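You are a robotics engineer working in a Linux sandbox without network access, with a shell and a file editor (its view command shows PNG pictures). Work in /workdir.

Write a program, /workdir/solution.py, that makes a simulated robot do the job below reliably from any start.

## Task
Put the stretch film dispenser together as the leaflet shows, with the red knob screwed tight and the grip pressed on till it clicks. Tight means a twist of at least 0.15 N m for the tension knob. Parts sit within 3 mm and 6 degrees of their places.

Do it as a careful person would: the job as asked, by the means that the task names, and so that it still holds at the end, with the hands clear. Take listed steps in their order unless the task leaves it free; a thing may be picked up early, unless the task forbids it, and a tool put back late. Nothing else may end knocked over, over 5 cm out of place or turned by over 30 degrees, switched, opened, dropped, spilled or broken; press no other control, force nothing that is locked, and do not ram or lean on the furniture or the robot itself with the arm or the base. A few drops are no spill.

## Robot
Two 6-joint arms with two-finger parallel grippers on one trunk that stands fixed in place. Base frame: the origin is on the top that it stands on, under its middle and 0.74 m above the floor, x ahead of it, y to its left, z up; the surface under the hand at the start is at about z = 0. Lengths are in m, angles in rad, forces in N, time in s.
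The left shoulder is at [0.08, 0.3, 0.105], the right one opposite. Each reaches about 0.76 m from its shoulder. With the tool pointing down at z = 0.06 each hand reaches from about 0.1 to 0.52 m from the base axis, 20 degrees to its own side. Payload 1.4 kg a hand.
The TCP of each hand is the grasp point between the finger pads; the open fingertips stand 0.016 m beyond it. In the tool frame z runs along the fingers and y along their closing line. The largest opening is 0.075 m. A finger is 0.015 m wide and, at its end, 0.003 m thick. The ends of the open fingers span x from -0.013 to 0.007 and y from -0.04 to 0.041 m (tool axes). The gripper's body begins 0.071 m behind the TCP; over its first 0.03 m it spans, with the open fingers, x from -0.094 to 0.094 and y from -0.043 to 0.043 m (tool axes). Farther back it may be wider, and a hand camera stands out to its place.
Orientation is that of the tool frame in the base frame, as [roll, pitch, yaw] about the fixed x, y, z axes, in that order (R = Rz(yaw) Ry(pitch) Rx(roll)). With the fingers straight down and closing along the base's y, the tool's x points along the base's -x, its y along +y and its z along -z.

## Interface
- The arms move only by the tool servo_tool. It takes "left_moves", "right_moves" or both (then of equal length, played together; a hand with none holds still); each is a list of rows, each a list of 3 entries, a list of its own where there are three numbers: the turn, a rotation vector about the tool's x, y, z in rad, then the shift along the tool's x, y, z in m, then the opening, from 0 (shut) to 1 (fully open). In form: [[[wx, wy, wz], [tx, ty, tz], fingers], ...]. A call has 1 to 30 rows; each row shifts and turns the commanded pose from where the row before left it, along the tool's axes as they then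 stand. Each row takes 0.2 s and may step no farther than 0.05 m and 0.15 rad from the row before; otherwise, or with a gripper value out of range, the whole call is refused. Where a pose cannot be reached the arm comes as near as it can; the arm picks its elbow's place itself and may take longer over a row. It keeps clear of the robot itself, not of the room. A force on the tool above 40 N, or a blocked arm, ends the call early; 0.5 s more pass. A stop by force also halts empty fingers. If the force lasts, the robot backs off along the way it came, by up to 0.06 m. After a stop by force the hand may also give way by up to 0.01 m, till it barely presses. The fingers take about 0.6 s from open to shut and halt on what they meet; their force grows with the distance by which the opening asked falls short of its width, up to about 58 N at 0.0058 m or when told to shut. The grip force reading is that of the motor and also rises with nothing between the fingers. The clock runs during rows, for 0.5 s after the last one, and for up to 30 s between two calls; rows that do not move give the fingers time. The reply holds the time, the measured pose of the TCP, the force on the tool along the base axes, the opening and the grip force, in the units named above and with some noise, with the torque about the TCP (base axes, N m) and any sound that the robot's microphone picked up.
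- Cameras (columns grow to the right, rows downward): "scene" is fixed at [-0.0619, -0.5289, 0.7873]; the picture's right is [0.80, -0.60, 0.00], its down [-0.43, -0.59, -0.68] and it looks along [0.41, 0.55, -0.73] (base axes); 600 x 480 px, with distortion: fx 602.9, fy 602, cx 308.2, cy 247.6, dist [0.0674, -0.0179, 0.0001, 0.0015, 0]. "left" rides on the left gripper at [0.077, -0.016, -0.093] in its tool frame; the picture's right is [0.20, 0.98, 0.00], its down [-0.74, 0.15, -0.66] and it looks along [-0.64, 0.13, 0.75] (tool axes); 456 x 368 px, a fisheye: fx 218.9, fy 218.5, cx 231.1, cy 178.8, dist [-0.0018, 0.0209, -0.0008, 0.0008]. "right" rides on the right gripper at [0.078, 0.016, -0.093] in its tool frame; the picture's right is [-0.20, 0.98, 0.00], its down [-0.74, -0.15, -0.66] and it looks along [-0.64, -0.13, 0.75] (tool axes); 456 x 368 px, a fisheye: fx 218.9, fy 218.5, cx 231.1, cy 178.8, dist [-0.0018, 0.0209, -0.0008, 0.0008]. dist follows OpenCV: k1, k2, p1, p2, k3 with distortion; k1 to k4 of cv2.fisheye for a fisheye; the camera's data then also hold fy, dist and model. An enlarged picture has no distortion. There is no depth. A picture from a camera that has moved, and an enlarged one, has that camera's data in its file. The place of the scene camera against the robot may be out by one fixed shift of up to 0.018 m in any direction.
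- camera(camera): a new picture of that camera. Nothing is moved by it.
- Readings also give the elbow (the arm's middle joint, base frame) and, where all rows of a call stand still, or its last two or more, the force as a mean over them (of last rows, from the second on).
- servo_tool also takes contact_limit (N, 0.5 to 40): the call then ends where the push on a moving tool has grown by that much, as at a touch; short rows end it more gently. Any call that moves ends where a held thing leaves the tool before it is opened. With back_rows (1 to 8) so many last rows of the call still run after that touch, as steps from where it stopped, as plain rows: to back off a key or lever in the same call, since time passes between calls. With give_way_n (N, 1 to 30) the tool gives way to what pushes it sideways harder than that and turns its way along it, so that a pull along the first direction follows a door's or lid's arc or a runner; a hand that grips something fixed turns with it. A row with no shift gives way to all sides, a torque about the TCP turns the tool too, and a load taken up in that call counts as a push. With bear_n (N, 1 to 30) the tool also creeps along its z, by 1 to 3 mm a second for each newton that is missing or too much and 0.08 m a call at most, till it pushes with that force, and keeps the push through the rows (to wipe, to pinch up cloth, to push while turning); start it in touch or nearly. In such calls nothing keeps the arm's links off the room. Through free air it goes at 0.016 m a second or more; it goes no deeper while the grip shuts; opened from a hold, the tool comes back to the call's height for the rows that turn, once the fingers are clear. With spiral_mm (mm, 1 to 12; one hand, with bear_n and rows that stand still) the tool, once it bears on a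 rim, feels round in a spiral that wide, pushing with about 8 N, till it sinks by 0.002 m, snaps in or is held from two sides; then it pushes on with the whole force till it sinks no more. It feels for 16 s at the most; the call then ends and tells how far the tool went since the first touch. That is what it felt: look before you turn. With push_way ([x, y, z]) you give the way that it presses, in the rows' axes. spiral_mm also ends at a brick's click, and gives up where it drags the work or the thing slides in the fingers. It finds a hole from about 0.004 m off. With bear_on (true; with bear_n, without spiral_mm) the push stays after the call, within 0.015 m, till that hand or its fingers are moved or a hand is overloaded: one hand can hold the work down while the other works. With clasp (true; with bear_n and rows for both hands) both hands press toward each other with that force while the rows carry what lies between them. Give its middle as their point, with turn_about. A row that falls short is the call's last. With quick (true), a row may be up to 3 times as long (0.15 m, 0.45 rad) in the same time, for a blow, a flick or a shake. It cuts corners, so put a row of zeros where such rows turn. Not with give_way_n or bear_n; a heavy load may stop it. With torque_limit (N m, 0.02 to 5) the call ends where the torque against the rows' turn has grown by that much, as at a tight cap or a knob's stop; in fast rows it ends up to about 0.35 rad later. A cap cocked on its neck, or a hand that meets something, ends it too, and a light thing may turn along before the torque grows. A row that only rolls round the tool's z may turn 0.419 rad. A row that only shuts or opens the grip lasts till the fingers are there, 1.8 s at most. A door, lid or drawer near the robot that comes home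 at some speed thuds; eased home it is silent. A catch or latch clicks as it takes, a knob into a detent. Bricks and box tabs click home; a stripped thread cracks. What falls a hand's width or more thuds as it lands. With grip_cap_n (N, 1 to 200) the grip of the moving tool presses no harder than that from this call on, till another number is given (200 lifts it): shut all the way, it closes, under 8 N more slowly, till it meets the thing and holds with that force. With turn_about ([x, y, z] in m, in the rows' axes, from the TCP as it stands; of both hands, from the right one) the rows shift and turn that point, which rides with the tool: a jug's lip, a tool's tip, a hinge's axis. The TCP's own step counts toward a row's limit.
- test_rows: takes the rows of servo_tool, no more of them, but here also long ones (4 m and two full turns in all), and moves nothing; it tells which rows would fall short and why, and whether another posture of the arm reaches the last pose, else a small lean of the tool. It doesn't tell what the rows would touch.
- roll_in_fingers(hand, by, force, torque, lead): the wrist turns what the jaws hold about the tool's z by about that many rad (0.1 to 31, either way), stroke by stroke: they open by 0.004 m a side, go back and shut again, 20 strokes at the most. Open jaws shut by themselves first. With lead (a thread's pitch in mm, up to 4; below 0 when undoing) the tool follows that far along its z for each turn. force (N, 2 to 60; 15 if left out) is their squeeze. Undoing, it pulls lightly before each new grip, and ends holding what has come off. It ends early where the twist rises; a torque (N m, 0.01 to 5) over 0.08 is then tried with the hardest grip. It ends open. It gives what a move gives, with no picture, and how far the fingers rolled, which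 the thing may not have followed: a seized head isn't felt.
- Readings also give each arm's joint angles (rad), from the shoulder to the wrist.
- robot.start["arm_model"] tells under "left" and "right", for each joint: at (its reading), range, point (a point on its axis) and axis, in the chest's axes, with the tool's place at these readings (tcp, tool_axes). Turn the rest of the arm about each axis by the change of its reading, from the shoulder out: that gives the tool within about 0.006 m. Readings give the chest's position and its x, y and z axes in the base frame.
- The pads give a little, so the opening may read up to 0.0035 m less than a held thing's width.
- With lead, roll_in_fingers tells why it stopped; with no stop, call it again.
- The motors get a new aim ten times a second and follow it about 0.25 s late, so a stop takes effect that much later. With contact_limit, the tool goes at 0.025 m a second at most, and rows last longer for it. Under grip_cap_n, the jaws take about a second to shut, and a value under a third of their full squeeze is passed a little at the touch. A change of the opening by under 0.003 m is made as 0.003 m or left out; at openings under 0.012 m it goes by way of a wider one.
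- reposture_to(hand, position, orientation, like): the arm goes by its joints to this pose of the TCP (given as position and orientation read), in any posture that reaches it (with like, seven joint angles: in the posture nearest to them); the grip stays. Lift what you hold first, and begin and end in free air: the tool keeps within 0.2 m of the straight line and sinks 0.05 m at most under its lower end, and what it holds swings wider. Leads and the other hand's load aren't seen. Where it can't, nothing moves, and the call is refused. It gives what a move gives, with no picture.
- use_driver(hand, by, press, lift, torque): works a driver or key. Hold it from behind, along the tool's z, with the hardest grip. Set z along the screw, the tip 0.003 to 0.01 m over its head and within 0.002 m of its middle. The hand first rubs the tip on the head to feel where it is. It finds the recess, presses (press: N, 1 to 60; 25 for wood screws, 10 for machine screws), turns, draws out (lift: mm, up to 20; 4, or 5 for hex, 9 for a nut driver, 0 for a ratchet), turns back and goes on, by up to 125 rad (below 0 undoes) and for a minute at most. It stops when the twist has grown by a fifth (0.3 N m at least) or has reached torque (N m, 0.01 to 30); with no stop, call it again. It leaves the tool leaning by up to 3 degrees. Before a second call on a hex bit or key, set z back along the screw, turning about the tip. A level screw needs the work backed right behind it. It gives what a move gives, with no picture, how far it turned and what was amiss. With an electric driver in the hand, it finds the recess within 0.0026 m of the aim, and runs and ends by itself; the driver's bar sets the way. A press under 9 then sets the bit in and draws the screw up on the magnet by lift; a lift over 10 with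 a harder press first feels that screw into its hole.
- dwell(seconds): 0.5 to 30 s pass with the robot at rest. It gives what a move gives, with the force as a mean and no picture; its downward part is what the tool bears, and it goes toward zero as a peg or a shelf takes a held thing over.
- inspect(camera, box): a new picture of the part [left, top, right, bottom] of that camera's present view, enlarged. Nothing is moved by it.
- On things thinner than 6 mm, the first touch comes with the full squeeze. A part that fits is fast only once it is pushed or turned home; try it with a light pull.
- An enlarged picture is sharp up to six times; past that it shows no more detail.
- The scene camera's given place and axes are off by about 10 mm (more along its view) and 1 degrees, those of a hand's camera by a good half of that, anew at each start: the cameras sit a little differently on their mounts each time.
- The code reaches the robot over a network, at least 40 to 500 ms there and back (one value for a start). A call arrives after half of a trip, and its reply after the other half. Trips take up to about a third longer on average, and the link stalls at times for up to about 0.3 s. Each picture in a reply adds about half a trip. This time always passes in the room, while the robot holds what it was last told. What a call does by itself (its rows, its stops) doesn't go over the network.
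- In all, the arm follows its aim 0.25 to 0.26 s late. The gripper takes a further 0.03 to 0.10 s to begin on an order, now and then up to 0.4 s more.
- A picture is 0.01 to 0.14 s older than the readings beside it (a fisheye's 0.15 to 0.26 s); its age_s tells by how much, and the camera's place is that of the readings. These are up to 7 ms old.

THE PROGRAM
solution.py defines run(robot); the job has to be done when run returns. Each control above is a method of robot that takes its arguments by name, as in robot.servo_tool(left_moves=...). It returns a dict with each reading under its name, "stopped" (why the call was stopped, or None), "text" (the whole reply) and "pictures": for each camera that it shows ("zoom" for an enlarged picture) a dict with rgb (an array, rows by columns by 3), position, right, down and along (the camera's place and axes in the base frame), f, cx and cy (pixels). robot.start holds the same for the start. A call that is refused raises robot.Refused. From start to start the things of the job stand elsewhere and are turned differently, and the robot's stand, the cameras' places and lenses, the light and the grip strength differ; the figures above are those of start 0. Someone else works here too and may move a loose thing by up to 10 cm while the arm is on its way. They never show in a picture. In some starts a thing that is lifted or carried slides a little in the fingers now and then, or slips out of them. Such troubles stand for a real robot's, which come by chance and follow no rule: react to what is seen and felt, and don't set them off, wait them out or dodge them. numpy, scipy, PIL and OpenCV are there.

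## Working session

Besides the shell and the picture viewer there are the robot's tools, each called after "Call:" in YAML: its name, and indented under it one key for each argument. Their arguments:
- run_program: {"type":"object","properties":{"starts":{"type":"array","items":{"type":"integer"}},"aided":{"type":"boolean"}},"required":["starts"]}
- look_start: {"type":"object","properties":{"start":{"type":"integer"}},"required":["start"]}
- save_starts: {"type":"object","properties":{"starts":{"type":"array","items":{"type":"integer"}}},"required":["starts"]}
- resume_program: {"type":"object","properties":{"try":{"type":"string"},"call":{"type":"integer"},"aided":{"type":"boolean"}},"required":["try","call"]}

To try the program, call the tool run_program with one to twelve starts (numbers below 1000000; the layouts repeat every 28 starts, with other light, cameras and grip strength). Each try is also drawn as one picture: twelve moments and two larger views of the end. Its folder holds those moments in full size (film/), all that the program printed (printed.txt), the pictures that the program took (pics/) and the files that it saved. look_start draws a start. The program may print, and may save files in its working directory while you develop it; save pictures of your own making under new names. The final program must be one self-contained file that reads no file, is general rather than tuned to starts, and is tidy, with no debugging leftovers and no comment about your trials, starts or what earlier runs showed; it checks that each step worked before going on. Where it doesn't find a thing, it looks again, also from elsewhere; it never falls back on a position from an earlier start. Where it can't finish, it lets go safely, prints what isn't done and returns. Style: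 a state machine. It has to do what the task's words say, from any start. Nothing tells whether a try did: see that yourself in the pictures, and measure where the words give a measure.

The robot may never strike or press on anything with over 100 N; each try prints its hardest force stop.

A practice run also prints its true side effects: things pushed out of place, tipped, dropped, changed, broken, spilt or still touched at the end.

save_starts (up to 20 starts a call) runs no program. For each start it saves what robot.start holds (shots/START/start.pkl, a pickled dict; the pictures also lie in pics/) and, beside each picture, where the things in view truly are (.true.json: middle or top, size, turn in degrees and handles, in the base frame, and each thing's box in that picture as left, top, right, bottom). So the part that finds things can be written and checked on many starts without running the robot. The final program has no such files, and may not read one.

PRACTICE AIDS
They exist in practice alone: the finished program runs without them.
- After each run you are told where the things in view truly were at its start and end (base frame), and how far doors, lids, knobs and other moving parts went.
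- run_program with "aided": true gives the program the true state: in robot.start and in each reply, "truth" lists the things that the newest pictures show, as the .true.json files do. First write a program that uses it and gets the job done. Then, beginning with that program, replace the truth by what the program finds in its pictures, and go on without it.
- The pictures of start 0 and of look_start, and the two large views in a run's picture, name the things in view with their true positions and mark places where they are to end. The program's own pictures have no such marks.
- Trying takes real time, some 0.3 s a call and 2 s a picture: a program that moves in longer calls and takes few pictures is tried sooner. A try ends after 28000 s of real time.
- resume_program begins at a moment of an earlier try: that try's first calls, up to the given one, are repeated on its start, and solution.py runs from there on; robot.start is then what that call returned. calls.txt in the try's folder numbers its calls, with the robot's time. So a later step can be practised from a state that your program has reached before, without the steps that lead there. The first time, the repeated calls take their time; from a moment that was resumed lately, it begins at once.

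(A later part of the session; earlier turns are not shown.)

```bash
cd /workdir && sed -n 1,420p solution.py
```

```text
"""Put a stretch film dispenser together with two arms.

As the leaflet shows, the brake disc, the black plug, the roll, the orange plug, the collar and the knob go onto the
thin spindle; the knob is screwed tight, and the rubber grip is pressed onto the thick post till it clicks.

All things are found by laying the outlines of their shapes on the hand cameras' pictures. The arms' own errors are
learnt at the start from views of the frame. The left hand fits the spindle's parts and the right hand the grip, while
the other hand's camera watches from the side. A part that is out of reach, boxed in or fallen over is first set down
elsewhere. Job is the state machine; Eyes measures, Planner chooses poses, and Room finds free ways.
"""
from collections import namedtuple
from functools import lru_cache
from itertools import product

import cv2
import numpy as np
from scipy.optimize import least_squares
from scipy.spatial.transform import Rotation

# ---------------------------------------------------------------- geometry

X, Y, Z = np.eye(3)
DEG = np.pi / 180
MM = 0.001


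def ranked(pairs):
    """The things from (merit, thing) pairs, best first."""
    return [thing for _, thing in sorted(pairs, key=lambda pair: -pair[0])]


def unit(v):
    v = np.asarray(v, float)
    return v / (np.linalg.norm(v, axis=-1, keepdims=True) + 1e-12)


def norm(v):
    return np.linalg.norm(v, axis=-1)


def rot(w):
    return cv2.Rodrigues(np.asarray(w, float))[0]


def rotvec(R):
    return Rotation.from_matrix(R[:3, :3]).as_rotvec()


def swing(a, b):
    """The least rotation that takes direction a to direction b."""
    axis = np.cross(a, b)
    return rot(unit(axis) * np.arctan2(norm(axis), np.dot(a, b)))


def pose(p=(0, 0, 0), R=None):
    """A place and a rotation as one 4 x 4 matrix."""
    T = np.eye(4)
    T[:3, 3] = p
    if R is not None:
        T[:3, :3] = R
    return T


def inv(T):
    return pose(-T[:3, :3].T @ T[:3, 3], T[:3, :3].T)


def apply(T, points):
    return np.asarray(points) @ T[:3, :3].T + T[:3, 3]


def twist(x):
    return pose(x[:3], rot(x[3:6]))


def untwist(T):
    return np.r_[T[:3, 3], rotvec(T)]


def turn_about(point, R):
    return pose(point - R @ point, R)


def raised(T, by):
    return pose(Z * by) @ T


def spun(T, point, angle):
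    """The pose turned about the vertical through a point."""
    return turn_about(point, rot(Z * angle)) @ T


def levelled(T, point):
    """The pose set level, with this point of it kept in its place."""
    R = rot(Z * heading(T[:3, 0]))
    return pose(apply(T, point) - R @ point, R)


def wrap(a):
    return (a + np.pi) % (2 * np.pi) - np.pi


def heading(v):
    return np.arctan2(v[1], v[0])


def level(yaw):
    return np.array([np.cos(yaw), np.sin(yaw), 0.0])


def angle_about(axis, a, b):
    """The angle from a to b round an axis."""
    a, b = a - axis * (a @ axis), b - axis * (b @ axis)
    return np.arctan2(axis @ np.cross(a, b), a @ b)


def tool_axes(yaw, tilt):
    """Fingers down with the camera behind them, swung by tilt toward the heading yaw."""
    return rot(Z * yaw) @ rot(-Y * tilt) @ np.diag([-1.0, 1.0, -1.0])


def facing(T):
    """The heading yaw of a tool's pose."""
    return heading(np.cross(T[:3, 1], Z))


def lean_of(T):
    return np.arccos(np.clip(T[2, 2], -1, 1))


def lies(T):
    return 0.5 < lean_of(T) < np.pi - 0.5


def righting_tilt(held):
    """The tool's tilt at which a part that is so held stands upright."""
    return np.arctan2(-held[0, 2], -held[2, 2])


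def lean_left(held):
    """How far a part that is so held still leans when the hand, close to the board, has righted it all it can."""
    tilt = righting_tilt(held)
    return abs(tilt - np.clip(tilt, -28 * DEG, 40 * DEG))


def straight(start, goal, step=0.02, turn=0.08):
    """The poses along a straight move."""
    w, d = rotvec(inv(start) @ goal), goal[:3, 3] - start[:3, 3]
    n = int(max(norm(d) / step, norm(w) / turn)) + 1
    return [pose(start[:3, 3] + d * t, start[:3, :3] @ rot(w * t)) for t in np.arange(1, n + 1) / n]


def lathe(profile, centre=(0, 0), n=48):
    """The corners of a convex turned body; (radius, height) pairs and centre are in mm."""
    a = np.arange(n) * 2 * np.pi / n
    return MM * np.vstack([np.c_[centre[0] + r * np.cos(a), centre[1] + r * np.sin(a), np.full(n, z)]
                           for r, z in profile])


def box(xs, ys, zs):
    return np.array([[x, y, z] for x in xs for y in ys for z in zs], float)


# ---------------------------------------------------------------- the things

# The board's top is in the base frame. The other measures are in the dispenser frame's own axes, which have their
# origin under the middle of its plate and x toward the spindle. TIP is between the fingertips, in tool axes.
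BOARD = 0.012
PLATE = 0.008
SPINDLE_X, SPINDLE_TOP = 0.042, 0.156
POST_X, POST_TOP = -0.056, 0.108
FULL_OPENING = 0.075
TIP = np.array([-0.002, 0.0, 0.016])

# Each colour's direction in the plane of chroma and how far it may be off, in degrees.
CHROMA = np.array([[1, -1, 0] / np.sqrt(2), [1, 1, -2] / np.sqrt(6)], np.float32)
HUES = {"blue": (-118, 25), "brown": (59, 12), "green": (172, 28),
        "orange": (60, 12), "brass": (78, 9), "red": (34, 12)}


def puck(radius, low, high, edge):
    return lathe([(radius - edge, low), (radius, low + edge), (radius, high - edge), (radius - edge, high)])


class Kind:
    """A sort of part. Its origin is the middle of its foot, and its z is up once it is fitted.

    Given in mm: seat, the height of its foot in the frame; width, where it is gripped; tip, the height
    of the fingertips on it; waist, the height at which it is gripped if it does not stand.
    Given in degrees: tilt, how far the hand best leans with it; rests, the leans in which it can rest,
    each with the greatest lean from which it settles into that one; turns, those about z in which it looks different.
    Its shape is a list of convex bodies, each with its tone; its solids are simpler ones for keeping clear of it."""

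    def __init__(self, name, tone, bodies, seat=0, width=0, tip=0, waist=0, tilt=0, rests=((0, 0),), turns=(0,),
                 squeeze=40, rod=(SPINDLE_X, SPINDLE_TOP)):
        self.name, self.tone, self.turns, self.squeeze = name, tone, turns, squeeze
        self.seat, self.width, self.tip, self.waist = seat * MM, width * MM, tip * MM, waist * MM
        self.tilt, (self.rests, self.settles) = tilt * DEG, np.array(rests).T * DEG
        self.reversible = rests[-1][0] == 90
        self.rod_x, self.rod_top = rod
        self.shape = [(tone, body) for body in bodies]
        self.corners = np.vstack(bodies)
        self.height, self.radius = self.corners[:, 2].max(), norm(self.corners[:, :2]).max()
        self.middle = Z * self.height / 2
        self.solids = list({(0, 0, 0, round(norm(b[:, :2]).max(), 4), b[:, 2].min(), b[:, 2].max()) for b in bodies})
        self.opening = min(FULL_OPENING, 2 * self.radius + 0.017)

    def resting(self, lean):
        """Its pose on the board with its middle over the origin, leaning this far toward x."""
        R = rot(Y * lean) @ rot(Z * 30 * DEG * (lean > 0))
        return pose(Z * (BOARD - (self.corners @ R[2]).min()) - R @ self.middle * [1, 1, 0], R)

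    def settled(self, T):
        """A pose of it, with its lean changed to the nearest one at rest."""
        lean = min(self.rests, key=lambda rest: abs(rest - lean_of(T)))
        axis = np.sin(lean) * level(heading(T[:3, 2])) + np.cos(lean) * Z
        return turn_about(apply(T, self.middle), swing(T[:3, 2], axis)) @ T

    def ready(self, T):
        """Whether it rests at T in a way from which it can be picked and fitted."""
        return lean_of(T) <= 0.5 or lies(T) and self.rests[0] > 0


DISC = Kind("brake disc", "brown", [puck(22, 0, 9, 0.6)], seat=8, width=44, tip=5, waist=4.5, tilt=33,
            rests=((0, 60), (90, 90)))
BLACK_PLUG = Kind("black core plug", "dark", [puck(29, 0, 5.5, 0.6), lathe([(18.6, 5.5), (18.6, 20.6), (16, 27)])],
                  seat=17, width=37.2, tip=12, waist=3, tilt=30, rests=((0, 60), (121, 129), (180, 180)))
ROLL = Kind("stretch film roll", "green", [puck(28.1, 0, 100, 1.3)],
            seat=22.5, width=56, tip=59, waist=58, tilt=30, rests=((0, 22), (90, 90)), squeeze=20)
ORANGE_PLUG = Kind("orange core plug", "orange", [lathe([(16, 0), (18.6, 6), (18.6, 20)]), puck(28, 20, 29, 0.6)],
                   seat=102.5, width=56, tip=25, waist=24.5, tilt=24, rests=((0, 36), (59, 106), (180, 180)))
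COLLAR = Kind("thrust collar", "brass", [puck(15, 0, 9, 0.75)], seat=131.5, width=30, tip=5, waist=4.5, tilt=24,
              rests=((0, 60), (90, 90)))
KNOB = Kind("tension knob", "red",
            [puck(11, 0, 10.5, 0.5), lathe([(18.4, 10), (18.4, 21.7), (15.4, 25)])]
            + [lathe([(7.4, 10), (7.4, 21.7), (4.4, 25)], 14.1 * level(a * DEG), 24) for a in range(30, 360, 60)],
            seat=140.5, width=37.2, tip=7, waist=16.5, tilt=22, rests=((0, 28), (53, 70), (90, 106), (180, 180)),
            turns=(0, -20, 20))
GRIP = Kind("rubber grip", "dark",
            [lathe([(18.3, 0), (18.3, 6.4), (15.7, 12.3)]), lathe([(15.7, 12.3), (15.7, 107.8), (13.5, 110)])],
            seat=8, width=31.4, tip=62, waist=62, tilt=40, rests=((91.4, 91.4), (0, 0), (180, 180)),
            squeeze=6, rod=(POST_X, POST_TOP))
STACK = [DISC, BLACK_PLUG, ROLL, ORANGE_PLUG, COLLAR, KNOB]
PARTS = STACK + [GRIP]

FRAME = Kind("dispenser frame", "blue",
             [np.vstack([lathe([(7.5, 0), (7.5, 7.2), (6.7, 8)], corner, 24)
                         for corner in product((-77.5, 77.5), (-32.5, 32.5))])])
LABEL = box((-82.2, -69.8), (-25.4, 25.4), [8]) * MM
RODS = [(SPINDLE_X, 0, 0, 0.005, 0, SPINDLE_TOP), (POST_X, 0, 0, 0.008, 0, POST_TOP)]
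STOPS = (0, 0.0895, 0.044, 0.005, 0, 0.0055)
FRAME.solids = [(0, 0.08, 0.035, 0.005, 0, PLATE), STOPS] + RODS


def seat_of(kind, height=None, spin=0.0):
    """A part's pose in the frame: seated, or with its foot at this height."""
    return pose([kind.rod_x, 0, kind.seat if height is None else height], rot(Z * spin))


def moved(shape, T):
    return [(tone, apply(T, body)) for tone, body in shape]


def bodies_of(shape, T):
    return [apply(T, body) for _, body in shape]


def plain(shape):
    """The shape with no regard to its colours: any edge counts for it."""
    return [("steel", body) for _, body in shape]


def frame_shape(fitted, spin):
    """The frame with these parts on it, turned by spin, as seen from above and from the side of the post."""
    shape, top = FRAME.shape + [("white", LABEL)], PLATE / MM
    for kind in STACK:
        if kind in fitted:
            seated = moved(kind.shape, seat_of(kind, spin=spin))
            shape += [(tone, body) for tone, body in seated if body[:, 2].max() > (top + 1) * MM]
            top = (kind.seat + kind.height) / MM
    for radius, low, high in ((5, top, 136), (4, max(top, 136), SPINDLE_TOP / MM)):
        if low < high:
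            profile = [(radius, low), (radius, high - 0.5), (radius - 0.5, high)]
            shape.append(("steel", lathe(profile, (SPINDLE_X / MM, 0), 24)))
    if GRIP in fitted:
        return shape + moved(GRIP.shape, seat_of(GRIP))
    profile = [(8, PLATE / MM), (8, POST_TOP / MM - 4), (5.8, POST_TOP / MM)]
    return shape + [("steel", lathe(profile, (POST_X / MM, 0), 24))]


def finger_shape(opening):
    """The fingers in tool axes; each section gives z, front x, back x, thickness and how far its back edge recedes."""
    sections = MM * np.array([(16, 3.8, -8.5, 2.5, 0), (-11.8, 4.2, -29.5, 7, 0.1),
                              (-45, 6.4, -55, 18, 1.2), (-60, 7, -94, 24, 1.2)])
    bodies = []
    for pair in zip(sections, sections[1:]):
        for side in (-1, 1):
            body = np.array([(x, y, z) for z, front, back, thick, recess in pair
                             for x, y in ((front, 0), (front, thick), (back, recess), (back, recess + 0.00285))])
            body[:, 1] = side * (body[:, 1] + opening / 2 + 0.0002)
            bodies.append(body)
    return [("dark" if k < 4 else None, body) for k, body in enumerate(bodies)]


@lru_cache(maxsize=None)
def finger_points(opening):
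    """Points on the outside of the fingers, in tool axes."""
    points = []
    for z in np.linspace(0.016, -0.06, 13):
        back = np.interp(z, [-0.045, 0.016], [-0.094, -0.009])
        front = np.interp(z, [0, 0.016], [0.007, 0.004])
        thick = np.interp(z, [-0.06, -0.012, 0.016], [0.027, 0.008, 0.003])
        for x in np.linspace(front, back, 2 + int((front - back) / 0.014)):
            points += [(x, side * (opening / 2 + y), z) for side in (-1, 1) for y in (0, thick)]
    return np.array(points)


# The palm, the camera's bar and the wrist, as lowest and highest corners in tool axes.
HAND_BLOCKS = MM * np.array([[(-94, -43, -110), (7, 43, -60)],
                             [(0, -32, -120), (98, 32, -90)],
                             [(-84, -40, -205), (-4, 40, -110)]])
HAND_POINTS = np.vstack([box(*np.linspace(low, high, 5).T[:2], (low[2], high[2])) for low, high in HAND_BLOCKS])
ROD_BALLS = np.array([(x, 0, z, radius) for x, _, _, radius, _, top in RODS
                      for z in np.linspace(0.02, top - radius, 20)])


# ---------------------------------------------------------------- pictures

Fit = namedtuple("Fit", "pose support points view")


class Lens:
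    """A camera's optics. Points are in the camera's axes."""

    def __init__(self, data):
        self.size = np.array(data["rgb"].shape[1::-1])
        axes = np.array([data["right"], data["down"], data["along"]]).T
        self.given = pose(data["position"], Rotation.from_matrix(axes).as_matrix())
        self.f = np.array([data["f"], data.get("fy", data["f"])])
        self.centre = np.array([data["cx"], data["cy"]])
        self.dist = np.array(data.get("dist", np.zeros(5)), float)
        self.fisheye = data.get("model") == "fisheye"

    def project(self, P):
        k = self.dist
        if self.fisheye:
            r = norm(P[:, :2]) + 1e-12
            t = np.arctan2(r, P[:, 2])
            t = t * (1 + k[0] * t ** 2 + k[1] * t ** 4 + k[2] * t ** 6 + k[3] * t ** 8)
            return P[:, :2] * (t / r)[:, None] * self.f + self.centre
        x, y = (P[:, :2] / np.maximum(P[:, 2:], 0.003)).T
        r2 = np.minimum(x * x + y * y, 2.0)
        g = 1 + k[0] * r2 + k[1] * r2 ** 2 + k[4] * r2 ** 3
        return np.c_[x * g + 2 * k[2] * x * y + k[3] * (r2 + 2 * x * x),
                     y * g + k[2] * (r2 + 2 * y * y) + 2 * k[3] * x * y] * self.f + self.centre

    def rays(self, uv):
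        K = np.array([[self.f[0], 0, self.centre[0]], [0, self.f[1], self.centre[1]], [0, 0, 1]])
        undo = cv2.fisheye.undistortPoints if self.fisheye else cv2.undistortPoints
        xy = undo(np.asarray(uv, float).reshape(-1, 1, 2), K, self.dist).reshape(-1, 2)
        return unit(np.c_[xy, np.ones(len(xy))])

    def shows(self, uv, hidden):
        """Which pixels are in the picture and not in a mask."""
        shown = ((uv > 3) & (uv < self.size - 4)).all(axis=1)
        shown[shown] = ~hidden[tuple(uv[shown].astype(int).T[::-1])]
        return shown


class View(Lens):
    """A picture from an arm's camera, with the poses that the arm had."""

    def __init__(self, data, arm):
        super().__init__(data)
        self.arm, self.joints, self.tool = arm, arm.chain.inverse(arm.read_pose), arm.tool
        self.camera = self.tool @ arm.mount
        self.fingers = bodies_of(finger_shape(arm.width), inv(arm.mount))
        self.smooth = cv2.GaussianBlur(data["rgb"].astype(np.float32), (0, 0), 0.8) + 12
        levels = np.log(self.smooth)
        self.light, chroma = levels.mean(axis=2), levels @ CHROMA.T
        grey = (norm(chroma) < 0.2) & (self.light > 3.8) & (self.light < 5.4)
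        self.chroma = chroma - (np.median(chroma[grey], axis=0) if grey.sum() > 100 else 0)

    def mask(self, bodies, grow=0):
        """The pixels that these convex bodies fill."""
        out = np.zeros(self.light.shape, np.uint8)
        for body in bodies:
            if body[:, 2].max() > 0.01:
                uv = self.project(body)
                cv2.fillConvexPoly(out, np.round(np.clip(uv[hull(uv)], -2e4, 2e4) * 8).astype(np.int32), 1, shift=3)
        return cv2.dilate(out, np.ones((2 * grow + 1,) * 2, np.uint8)) > 0

    def strength(self, tone):
        """How strongly each pixel has this tone."""
        if tone == "dark":
            return np.where(norm(self.chroma) < 0.2, -self.light, -9)
        hue, spread = HUES[tone]
        off = wrap(np.arctan2(self.chroma[..., 1], self.chroma[..., 0]) - hue * DEG)
        return norm(self.chroma) * (np.abs(off) < spread * DEG)


def hull(uv):
    return cv2.convexHull(uv.astype(np.float32), returnPoints=False)[:, 0]


def within(polygon, points, margin):
    """Which points lie in a convex polygon that is grown by a margin."""
    side = np.roll(polygon, -1, axis=0) - polygon
    out = unit(np.c_[side[:, 1], -side[:, 0]])
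    return (points @ out.T - (out * polygon).sum(axis=1)).max(axis=1) < margin


def outline(view, shape, T, hidden):
    """Points along the visible outline of a shape: (tone, shape points, pixels, outward normals) a body.

    Bodies of one tone merge, later bodies cover earlier ones, and one without a tone only covers."""
    placed = bodies_of(shape, T)
    flat = [view.project(P) for P in placed]
    hulls = [hull(uv) for uv in flat]
    found = []
```

```bash
cd /workdir && sed -n 420,900p solution.py
```

```text
    found = []
    for k, ((tone, body), P, uv, a) in enumerate(zip(shape, placed, flat, hulls)):
        if tone is None or len(a) < 3:
            continue
        b = np.roll(a, -1)
        side = uv[b] - uv[a]
        ends = np.r_[0, np.cumsum(norm(side))]
        s = np.arange(2, ends[-1], max(4, ends[-1] / 3000))
        i = np.searchsorted(ends, s) - 1
        t = ((s - ends[i]) / (ends[i + 1] - ends[i]))[:, None]
        pixels = uv[a[i]] + side[i] * t
        t = t * P[a[i], 2:] / (t * P[a[i], 2:] + (1 - t) * P[b[i], 2:])
        points = body[a[i]] * (1 - t) + body[b[i]] * t
        keep = view.shows(pixels, hidden) & (apply(T, points)[:, 2] > 0.02)
        for j, (other, _) in enumerate(shape):
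            if j != k and (j > k or other == tone) and keep.any() and len(hulls[j]) > 2:
                keep[keep] = ~within(flat[j][hulls[j]], pixels[keep], -0.3 if other == tone else 3)
        if keep.any():
            found.append((tone, points[keep], pixels[keep], unit(np.c_[side[i, 1], -side[i, 0]])[keep]))
    return found


def find_edges(view, tone, pixels, normals, reach):
    """How far along each normal the edge of a thing of this tone lies, and how clear it is (0 to 1)."""
    s = np.arange(-reach - 4, reach + 4.1, 0.5)
    along = np.c_[-normals[:, 1], normals[:, 0]]
    grids = [np.float32((pixels + along * a)[:, None] + normals[:, None] * s[:, None]) for a in (-1.5, 0, 1.5)]
    colour = np.mean([cv2.remap(view.smooth, g[..., 0], g[..., 1], cv2.INTER_LINEAR, borderMode=cv2.BORDER_REPLICATE)
                      for g in grids], axis=0)
    drop = np.log(np.roll(colour, 2, axis=1) / np.roll(colour, -2, axis=1)) / 2
    if tone == "steel":
        score = 0.5 * norm(drop)
    elif tone in ("dark", "white"):
        score = drop.mean(axis=2) * (1 if tone == "white" else -1)
    else:
        score = drop @ (level(HUES[tone][0] * DEG)[:2] @ CHROMA)
    if tone == "green":
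        score = np.maximum(score, 0.15 * norm(drop))
    peak = (score > np.roll(score, 1, axis=1)) & (score >= np.roll(score, -1, axis=1)) & (np.abs(s) <= reach)
    best = np.argmax(np.minimum(score, 0.04 + 0.25 * score) * peak * np.exp(-0.8 * (s / reach) ** 2), axis=1)
    rows = np.arange(len(pixels))
    clear = np.clip((score[rows, best] - 0.008) / 0.022, 0, 1) * peak[rows, best]
    near = np.clip(best[:, None] + np.arange(-5, 6), 0, len(s) - 1)
    patch = colour[rows[:, None], near]
    slope = np.maximum((np.diff(patch, axis=1) * unit(patch[:, -1] - patch[:, 0])[:, None]).sum(axis=2), 0) ** 2
    return s[best] + slope @ np.arange(-2.25, 2.3, 0.5) / (slope.sum(axis=1) + 1e-9), clear


def fit_outline(view, shape, expected, leeway, cover, start, reach):
    """Find a shape's pose in the camera's axes, from start on, by laying its outline on the edges within reach (rad).

    leeway holds how far it may be from `expected` along and about its own axes; cover holds bodies in front of it.
    The fit's support is the share of the visible outline that lies on edges, and points is their number."""
    hidden, stiff = view.mask(cover, 2 + int(0.006 * view.f[0])), np.diag(1 / np.square(leeway))
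    x = untwist(inv(expected) @ start)
    for share in (1, 0.7, 0.5, 0.3, 0.2, 0.1, 0, 0):
        span, rows = int(max(3, reach * share * view.f[0])), []
        nudged = [expected @ twist(x + d) for d in np.r_[np.zeros((1, 6)), np.eye(6) * 1e-6]]
        for tone, points, pixels, normals in outline(view, shape, nudged[0], hidden):
            flat = [view.project(apply(T, points)) for T in nudged]
            slopes = np.array([((uv - flat[0]) * normals).sum(axis=1) for uv in flat[1:]]).T * 1e6
            rows.append((slopes, *find_edges(view, tone, pixels, normals, span)))
        if sum(len(row[0]) for row in rows) < 12:
            return Fit(nudged[0], 0.0, 0, view)
        J, off, clear = (np.concatenate(column) for column in zip(*rows))
        step = np.zeros(6)
        for width in max(0.9, span / 4) * np.array([3, 2, 1.5, 1, 1, 1]):
            weight = clear / (1 + ((off - J @ step) / width) ** 2) ** 2 / 4
            step = np.linalg.solve(J.T @ (J * weight[:, None]) + stiff, J.T @ (weight * off) - stiff @ x)
        x = x + step
    on_edge = (np.abs(off - J @ step) < 1.5) & (clear > 0.3)
    return Fit(expected @ twist(x), on_edge.mean(), int(on_edge.sum()), view)


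def best_of(fits):
    return max(fits, key=lambda fit: fit.support)


def slide_onto(view, shape, tone, T, cover, reach):
    """Turn a pose about the camera, by up to reach, to where the shape's bodies of this tone best cover it."""
    inner = view.mask(bodies_of([part for part in shape if part[0] == tone], T))
    if not inner.any():
        return T
    value, hidden = view.strength(tone), view.mask(cover)
    if tone == "dark":
        value = np.clip((value - np.percentile(value[~hidden], 40) - 0.3) * 5, -1, 1)
    else:
        value = np.clip((value - 0.22) * 8, -1, 1)
    value[hidden] = 0
    rim = cv2.dilate(inner.astype(np.uint8), np.ones((17, 17), np.uint8)) > 0
    r = int(reach * view.f[0]) + 1
    score = cv2.matchTemplate(np.pad(np.float32(value), r), np.float32(2.0 * inner - rim), cv2.TM_CCORR)
    shift = np.array(np.unravel_index(score.argmax(), score.shape))[::-1] - r
    middle = np.argwhere(inner).mean(axis=0)[::-1]
    return pose(R=swing(*view.rays([middle, middle + shift]))) @ T


def patches(view, tone, hidden):
    """Connected patches of a tone, cut at several strengths, as masks."""
    value = view.strength(tone)
    cuts = np.arange(-4.9, -3.2, 0.13) if tone == "dark" else (0.14, 0.22, 0.32, 0.48)
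    for cut in cuts:
        mask = cv2.morphologyEx(np.uint8((value > cut) & ~hidden), cv2.MORPH_OPEN, np.ones((2, 2), np.uint8))
        for contour in cv2.findContours(mask, cv2.RETR_EXTERNAL, cv2.CHAIN_APPROX_NONE)[0]:
            if 25 < cv2.contourArea(contour) < 0.6 * mask.size:
                yield cv2.drawContours(np.zeros_like(mask), [contour], -1, 1, -1) > 0


# ---------------------------------------------------------------- the arms

class Setback(Exception):
    """A step did not work."""


class Chain:
    """An arm's kinematics. Of its seven joint readings the third stands for no joint."""

    JOINTS = [0, 1, 3, 4, 5, 6]

    def __init__(self, start, side):
        model, chest = start["arm_model"][side], np.array(start["chest position"])
        self.at = np.array(model["at"])[self.JOINTS]
        self.range = np.array(model["range"])[self.JOINTS]
        self.points = np.array(model["point"])[self.JOINTS] + chest
        self.axes = unit(np.array(model["axis"])[self.JOINTS])
        self.tool = pose(model["tcp"] + chest, Rotation.from_matrix(np.array(model["tool_axes"]).T).as_matrix())
        self.wrist = self.points[5] + self.axes[5] * ((self.points[4] - self.points[5]) @ self.axes[5])
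        self.wrist_in_tool = apply(inv(self.tool), self.wrist)
        # The arm sways when its elbow is almost straight, so that is counted as out of range.
        self.range[2, 0] = self.at[2] - angle_about(self.axes[1], *np.diff(self.points[1:4], axis=0)) + 0.33

    def forward(self, q):
        T = np.eye(4)
        for point, axis, angle in zip(self.points, self.axes, q - self.at):
            T = T @ turn_about(point, rot(axis * angle))
        return T @ self.tool

    def inverse(self, T):
        """The joints' angles for a pose of the tool; None if it is too far or too near."""
        P, A, across = self.points, self.axes, self.axes[1]
        wrist = apply(T, self.wrist_in_tool)
        swivel = angle_about(A[0], self.wrist - P[0], wrist - P[0])
        back = rot(-A[0] * swivel)
        wrist, turn = P[0] + back @ (wrist - P[0]), back @ T[:3, :3] @ self.tool[:3, :3].T
        pitch = angle_about(across, A[5], turn @ A[5])
        span = wrist - rot(across * pitch) @ (self.wrist - P[3]) - P[1]
        upper, fore = P[2] - P[1], P[3] - P[2]
        a, b, c = norm([upper, fore, span])
        if not abs(a - b) < c < a + b:
            return None
        elbow = np.arccos((c * c - a * a - b * b) / (2 * a * b)) - angle_about(across, upper, fore)
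        shoulder = angle_about(across, upper + rot(across * elbow) @ fore, span)
        turn = rot(-across * pitch) @ turn
        sideways = angle_about(A[4], A[5], turn @ A[5])
        roll = angle_about(A[5], across, rot(-A[4] * sideways) @ turn @ across)
        middle = self.range.mean(axis=1)
        return middle + wrap(self.at + [swivel, shoulder, elbow, pitch - shoulder - elbow, sideways, roll] - middle)


class Arm:
    """One arm with its camera. Poses are true ones: the joints' offsets are allowed for.

    mount is the camera's pose in the tool. load is the kind of the part in the fingers, held is its pose in the tool
    and span its width. aim sums up the rows that were sent."""

    def __init__(self, robot, readings, side):
        self.robot, self.readings, self.side = robot, readings, side
        self.chain = Chain(robot.start, side)
        self.base = self.chain.points[0]
        self.outward = np.sign(self.base[1])
        self.offsets = np.zeros(6)
        self.lens = Lens(robot.start["pictures"][side])
        self.given_mount = self.finger_mount = self.mount = inv(self.read_pose) @ self.lens.given
        self.opening = FULL_OPENING
        self.load = self.held = self.span = None
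        self.aim = np.eye(4)
        self.clicked = False
        self.other = None

    def read(self, name):
        return np.array(self.readings[f"{self.side}_{name}"])

    @property
    def read_pose(self):
        return pose(self.read("position"), Rotation.from_euler("xyz", self.read("orientation")).as_matrix())

    @property
    def width(self):
        return float(self.read("grip_width"))

    @property
    def tool(self):
        return self.chain.forward(self.chain.inverse(self.read_pose) + self.offsets)

    @property
    def load_shape(self):
        """The held part's shape; the rubber grip is flattened between the fingers."""
        across, squash = self.held[1, :3], 0.07 * (self.load is GRIP)
        return moved(self.load.shape, pose(R=np.eye(3) - squash * np.outer(across, across)))

    def joints(self, T):
        q = self.chain.inverse(T)
        return None if q is None else q - self.offsets

    def slack(self, T):
        """How far the joints stay from their ends at this pose."""
        q = self.joints(T)
        return -1.0 if q is None else min((q - self.chain.range[:, 0]).min(), (self.chain.range[:, 1] - q).min())

    def bearing(self, point):
        return heading(point - self.base)

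    def squared(self, T):
        """The pose turned to face away from the arm's foot."""
        return spun(T, T[:3, 3], self.bearing(T[:3, 3]) - facing(T))

    def aloft(self, T, height):
        """The pose at this height at least, leaning as far as the arm needs; None if that cannot be reached."""
        if T[2, 3] >= height:
            return T if self.slack(T) > -0.5 else None
        across = np.cross(level(self.bearing(T[:3, 3])), Z)
        for lean in np.r_[0:50:5, -5:-35:-5] * DEG:
            higher = pose([T[0, 3], T[1, 3], height], rot(across * lean) @ T[:3, :3])
            if self.slack(higher) > 0.12:
                return higher
        return None

    def outstretched(self, yaw, reach, lean, height):
        """A pose over the board at this reach from the arm's foot; yaw, to its own side, and lean are in degrees."""
        yaw = self.outward * yaw * DEG
        return self.aloft(pose(self.base * [1, 1, 0] + reach * level(yaw), tool_axes(yaw, lean * DEG)), height)

    def arc(self, start, goal):
        """The poses along an even move of the joints."""
        a, b = self.chain.inverse(start), self.chain.inverse(goal)
        n = int(np.abs(b - a) @ [16, 14, 12, 10, 8, 8] * 0.6) + 1
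        while True:
            path = [start] + [self.chain.forward(a + (b - a) * t) for t in np.arange(1, n + 1) / n]
            steps = np.array([untwist(inv(p) @ q) for p, q in zip(path, path[1:])])
            excess = max(norm(steps[:, :3]).max() / 0.032, norm(steps[:, 3:]).max() / 0.13)
            if excess <= 1:
                return path[1:]
            n = int(n * excess) + 1

    def play(self, rows, **limits):
        """Run rows; tells whether they all ran."""
        for first in range(0, len(rows), 30):
            batch = rows[first:first + 30]
            reply = self.robot.servo_tool(**{self.side + "_moves": batch}, **limits)
            self.readings.update(reply)
            self.clicked |= any(sound in str(reply.get("heard")) for sound in ("snap", "click"))
            for turn, shift, _ in batch:
                self.aim = self.aim @ pose(shift, rot(turn))
            if self.load and self.width < self.span - 0.012:
                kind, self.load = self.load, None
                raise Setback(f"the {kind.name} is not in the hand")
            if reply["stopped"] or "out of reach" in reply["text"]:
                return False
        return True

    def row(self, step=np.eye(4)):
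        return [list(rotvec(step)), list(step[:3, 3]), 0.0 if self.load else self.opening / FULL_OPENING]

    def follow(self, path, rest=0, **limits):
        """Take the tool through these poses, and rest for some rows."""
        joints = [self.joints(T) for T in path]
        if any(q is None for q in joints):
            raise Setback("a pose is out of reach")
        poses = [self.read_pose]
        for q in joints:
            poses += straight(poses[-1], self.chain.forward(q), 0.045, 0.145)
        return self.play([self.row(inv(a) @ b) for a, b in zip(poses, poses[1:])] + [self.row()] * rest, **limits)

    def line(self, goal, step=0.02, rest=0, **limits):
        return self.follow(straight(self.tool, goal, step), rest, **limits)

    def retrace(self, aim, rise):
        """Take back the rows since the arm had this aim, and so its push, and rise a little more."""
        aims = [self.aim] + straight(self.aim, aim @ pose(self.tool[2, :3] * rise), 0.01)
        self.play([self.row(inv(a) @ b) for a, b in zip(aims, aims[1:])] + [self.row()])

    def wiggle(self, radius):
        """Go once round a small level circle and back to its middle."""
        ring = [np.zeros(3)] + [radius * level(a) for a in np.arange(9) * np.pi / 4] + [np.zeros(3)]
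        self.play([self.row(pose((b - a) @ self.tool[:3, :3])) for a, b in zip(ring, ring[1:])])

    def come_down(self, goal):
        """Lower the fingertips to a pose, nudging them against the arm's friction; backs off if they are blocked."""
        aim = self.aim
        self.line(raised(goal, 0.003), 0.008)
        for _ in range(3):
            if 0.0008 < norm(apply(self.tool, TIP) - apply(goal, TIP)) < 0.012:
                self.line(goal, rest=1)
        if apply(self.tool, TIP)[2] > apply(goal, TIP)[2] + 0.006:
            self.retrace(aim, 0.005)
            raise Setback(f"something is in the way of the {self.side} fingers")

    def open(self, opening):
        self.load, self.opening = None, opening
        self.play([self.row()] * 2)

    def shut(self, kind, span):
        """Grip a part where it is this wide."""
        self.load, self.span = kind, span
        self.play([self.row()] * 3, grip_cap_n=kind.squeeze)

    def pause(self):
        self.readings.update(self.robot.dwell(seconds=0.5))

    def look(self, points=None, margin=0.0):
        """A picture, enlarged round these points if any are given; None if they are out of view."""
        if points is None:
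            return View(self.robot.camera(camera=self.side)["pictures"][self.side], self)
        near = apply(inv(self.tool @ self.mount), points)
        uv, grow = self.lens.project(near), 4 + margin * self.lens.f[0] / norm(near.mean(axis=0))
        low, high = np.maximum(uv.min(axis=0) - grow, 0), np.minimum(uv.max(axis=0) + grow, self.lens.size)
        if (high - low).min() < 16:
            return None
        reply = self.robot.inspect(camera=self.side, box=[int(v) for v in np.r_[low, high]])
        return View(reply["pictures"]["zoom"], self)


# ---------------------------------------------------------------- room to move

def distance(points, solid):
    """From points to an upright rounded block (x, half length, half width, rounding, bottom, top)."""
    x, length, width, rounding, low, high = solid
    side = norm(np.maximum(np.abs(points[:, :2] - [x, 0]) - [length, width], 0)) - rounding
    up = np.maximum(low - points[:, 2], points[:, 2] - high)
    return (np.hypot(np.maximum(side, 0), np.maximum(up, 0)) + np.minimum(np.maximum(side, up), 0)).min()


class Room:
    """Where the things are, and the ways for a hand between them.

    loose holds the poses of the parts that lie about, fitted lists those on the frame, and knob is the knob's pose
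    once it is on the spindle. A travelling hand stays above floor, which is high while things are still unknown."""

    def __init__(self):
        self.loose = {}
        self.fitted = []
        self.frame = self.knob = None
        self.floor = BOARD + SPINDLE_TOP

    def things(self):
        """Each known thing with its pose."""
        known = dict(self.loose)
        if self.frame is not None:
            known.update({kind: self.frame @ seat_of(kind) for kind in self.fitted})
            known[FRAME] = self.frame
        return known

    def shape(self):
        """The frame's shape with all that is fitted on it."""
        return frame_shape(self.fitted, 0.0 if self.knob is None else heading((inv(self.frame) @ self.knob)[:3, 0]))

    def middle(self, kind):
        return apply(self.loose[kind], kind.middle)

    def is_on_rod(self, kind, T):
        """Whether a part at T has its rod through it."""
        return norm(apply(inv(self.frame @ seat_of(kind)) @ T, kind.middle)[:2]) < 0.6 * kind.radius + 0.005

    def is_perched(self, kind):
        """Whether a loose part is the roll, standing round the spindle on top of the black plug."""
        return kind is ROLL and not lies(self.loose[kind]) and self.loose[kind][2, 3] > BOARD + ROLL.seat

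    def gap(self, points, skip=()):
        """The least distance from points to the things, and to the space behind the board where the hands never go."""
        gaps = [1.0]
        for kind, T in self.things().items():
            if kind not in skip:
                local = apply(inv(T), points)
                gaps += [distance(local, solid) for solid in kind.solids]
        if self.frame is not None:
            ahead, aside, z = self.frame[0, 3] + 0.177 - points[:, 0], points[:, 1] - self.frame[1, 3], points[:, 2]
            gaps += [np.max([ahead + 0.005, aside + 0.29, z - 0.08], axis=0).min(),
                     np.max([0.94 * (ahead + 0.36 * z), -0.26 - aside, z - 0.27], axis=0).min()]
        return min(gaps)

    def margins(self, arm, T, opening, skip=(), flying=False, load=()):
        """How far the hand keeps from its joints' ends, its own foot, the board and the things at a pose.

        Only while flying do the fingers and the points of the load have to keep off the board."""
        body = apply(T, HAND_POINTS)
        points = apply(T, np.vstack([HAND_POINTS, finger_points(round(opening, 3)), *load]))
        own_foot = distance(points - arm.base * [1, 1, 0], (0, 0, 0, 0.07, 0, 0.16))
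        gaps = [self.gap(points, skip)]
        if self.frame is not None:
            rods = apply(inv(T) @ self.frame, ROD_BALLS[:, :3])
            gaps += [(norm(rods - np.clip(rods, *block)) - ROD_BALLS[:, 3]).min() for block in HAND_BLOCKS]
        height = (points if flying else body)[:, 2].min() - self.floor
        return np.array([arm.slack(T) - 0.07, own_foot, height, min(gaps)])

    def flying_margins(self, arm, T):
        if arm.load is None:
            return self.margins(arm, T, arm.opening, flying=True)
        return self.margins(arm, T, arm.span, flying=True, load=[apply(arm.held, arm.load.corners[::6])])

    def clearance(self, arm, T, opening, skip=()):
        """How clear the hand is at a pose; below zero if it collides or is out of reach."""
        return self.margins(arm, T, opening, skip).min() if arm.slack(T) > 0 else -1.0

    def flight(self, arm, T):
        """The same for a hand that is on its way, with what it holds."""
        return self.flying_margins(arm, T).min()

    def route(self, arm, goal):
        """The freest way to a pose, over the things where needed, and by how much it is less free than wished."""
        start, best = arm.tool, (None, 1.0)
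        plain_ways = [(height, False) for height in np.r_[0, np.arange(0.08, 0.33, 0.04)]]
        for height, squared in plain_ways + [(height, True) for height in (0.16, 0.2, 0.24, 0.28)]:
            up, over = (arm.aloft(arm.squared(T) if squared else T, height) for T in (start, goal))
            if up is None or over is None:
                continue
            join = arm.arc if squared else lambda a, b: [] if a is b else straight(a, b, 0.025)
            path = join(start, up) + arm.arc(up, over) + join(over, goal)
            gaps = np.array([self.flying_margins(arm, T) for T in [start] + path])
            places = np.array([T[:3, 3] for T in [start] + path])[:, None]
            wished = np.minimum(gaps[0] + 0.2 * norm(places - places[0]), gaps[-1] + 0.2 * norm(places - places[-1]))
            lack = (np.minimum(wished - 0.003, 0.025) - gaps).max()
            if lack < best[1] and (lack <= 0 or (gaps >= np.minimum(gaps[0], 0.001)).all()):
                best = (path, lack)
            if lack <= 0:
                break
        return best

    def travel(self, arm, goal):
        path = None if goal is None else self.route(arm, goal)[0]
        if path is None:
            raise Setback(f"there is no free way for the {arm.side} arm")
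        if not arm.follow(path, rest=1):
            raise Setback(f"the {arm.side} arm was stopped on its way")

    def vantages(self, arm, target, distances, tilts, sights, clear):
        """Free poses from which the camera sees a point.

        Each sight is in degrees off the tool's z: toward the fingertips, and aside."""
        found = []
        for far, tilt, (ahead, aside), turn in product(distances, tilts, sights, range(-60, 61, 15)):
            R = tool_axes(arm.bearing(target) + turn * DEG, tilt * DEG)
            T = pose(target - R @ (far * rot(-Y * ahead * DEG) @ rot(X * aside * DEG) @ Z + arm.mount[:3, 3]), R)
            if arm.slack(T) > 0.15 and self.flight(arm, T) > clear:
                found.append(T)
        return found


# ---------------------------------------------------------------- finding things

# How far the frame may be, along and about its axes, from where an arm that is not yet calibrated expects it.
ROUGHLY = np.array([0.03, 0.03, 0.03, 0.08, 0.08, 0.2])


def on_level(view, pixels, z):
    """Where the rays through pixels meet a level plane."""
    rays = view.rays(pixels) @ view.camera[:3, :3].T
    return view.camera[:3, 3] + rays * ((z - view.camera[2, 3]) / np.minimum(rays[:, 2:], -0.02))


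def sightings(view, kind, cover, thorough=False):
    """Likely places of a thing in a wide picture, best first; each is a list of poses that it may have there."""
    hidden, to_camera, found = view.mask(cover, 2), inv(view.camera), []
    for patch in patches(view, kind.tone, hidden):
        pixels = np.argwhere(patch)[:, ::-1]
        for rest in map(kind.resting, kind.rests if thorough else kind.rests[:1]):
            height = apply(rest, kind.middle)[2]
            ground = on_level(view, pixels[::1 + len(pixels) // 300], height)
            middle = np.median(ground, axis=0)
            if not (0.0 < middle[0] < 0.58 and abs(middle[1]) < 0.7):
                continue
            along = heading(np.linalg.eigh(np.cov(ground[:, :2].T))[1][:, 1])
            turns = (0, -0.3, 0.3, np.pi / 2) if kind is FRAME or lies(rest) else (0,)
            for turn in turns:
                T = pose(middle * [1, 1, 0], rot(Z * (along + turn))) @ rest
                drawn = view.mask(bodies_of(kind.shape, to_camera @ T)) & ~hidden
                overlap = (drawn & patch).sum() / (drawn | patch).sum()
                if overlap > 0.4:
                    found.append((overlap, T))
    places = []
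    for T in ranked(found):
        place = next((p for p in places if norm((apply(T, kind.middle) - apply(p[0], kind.middle))[:2]) < 0.03), None)
```

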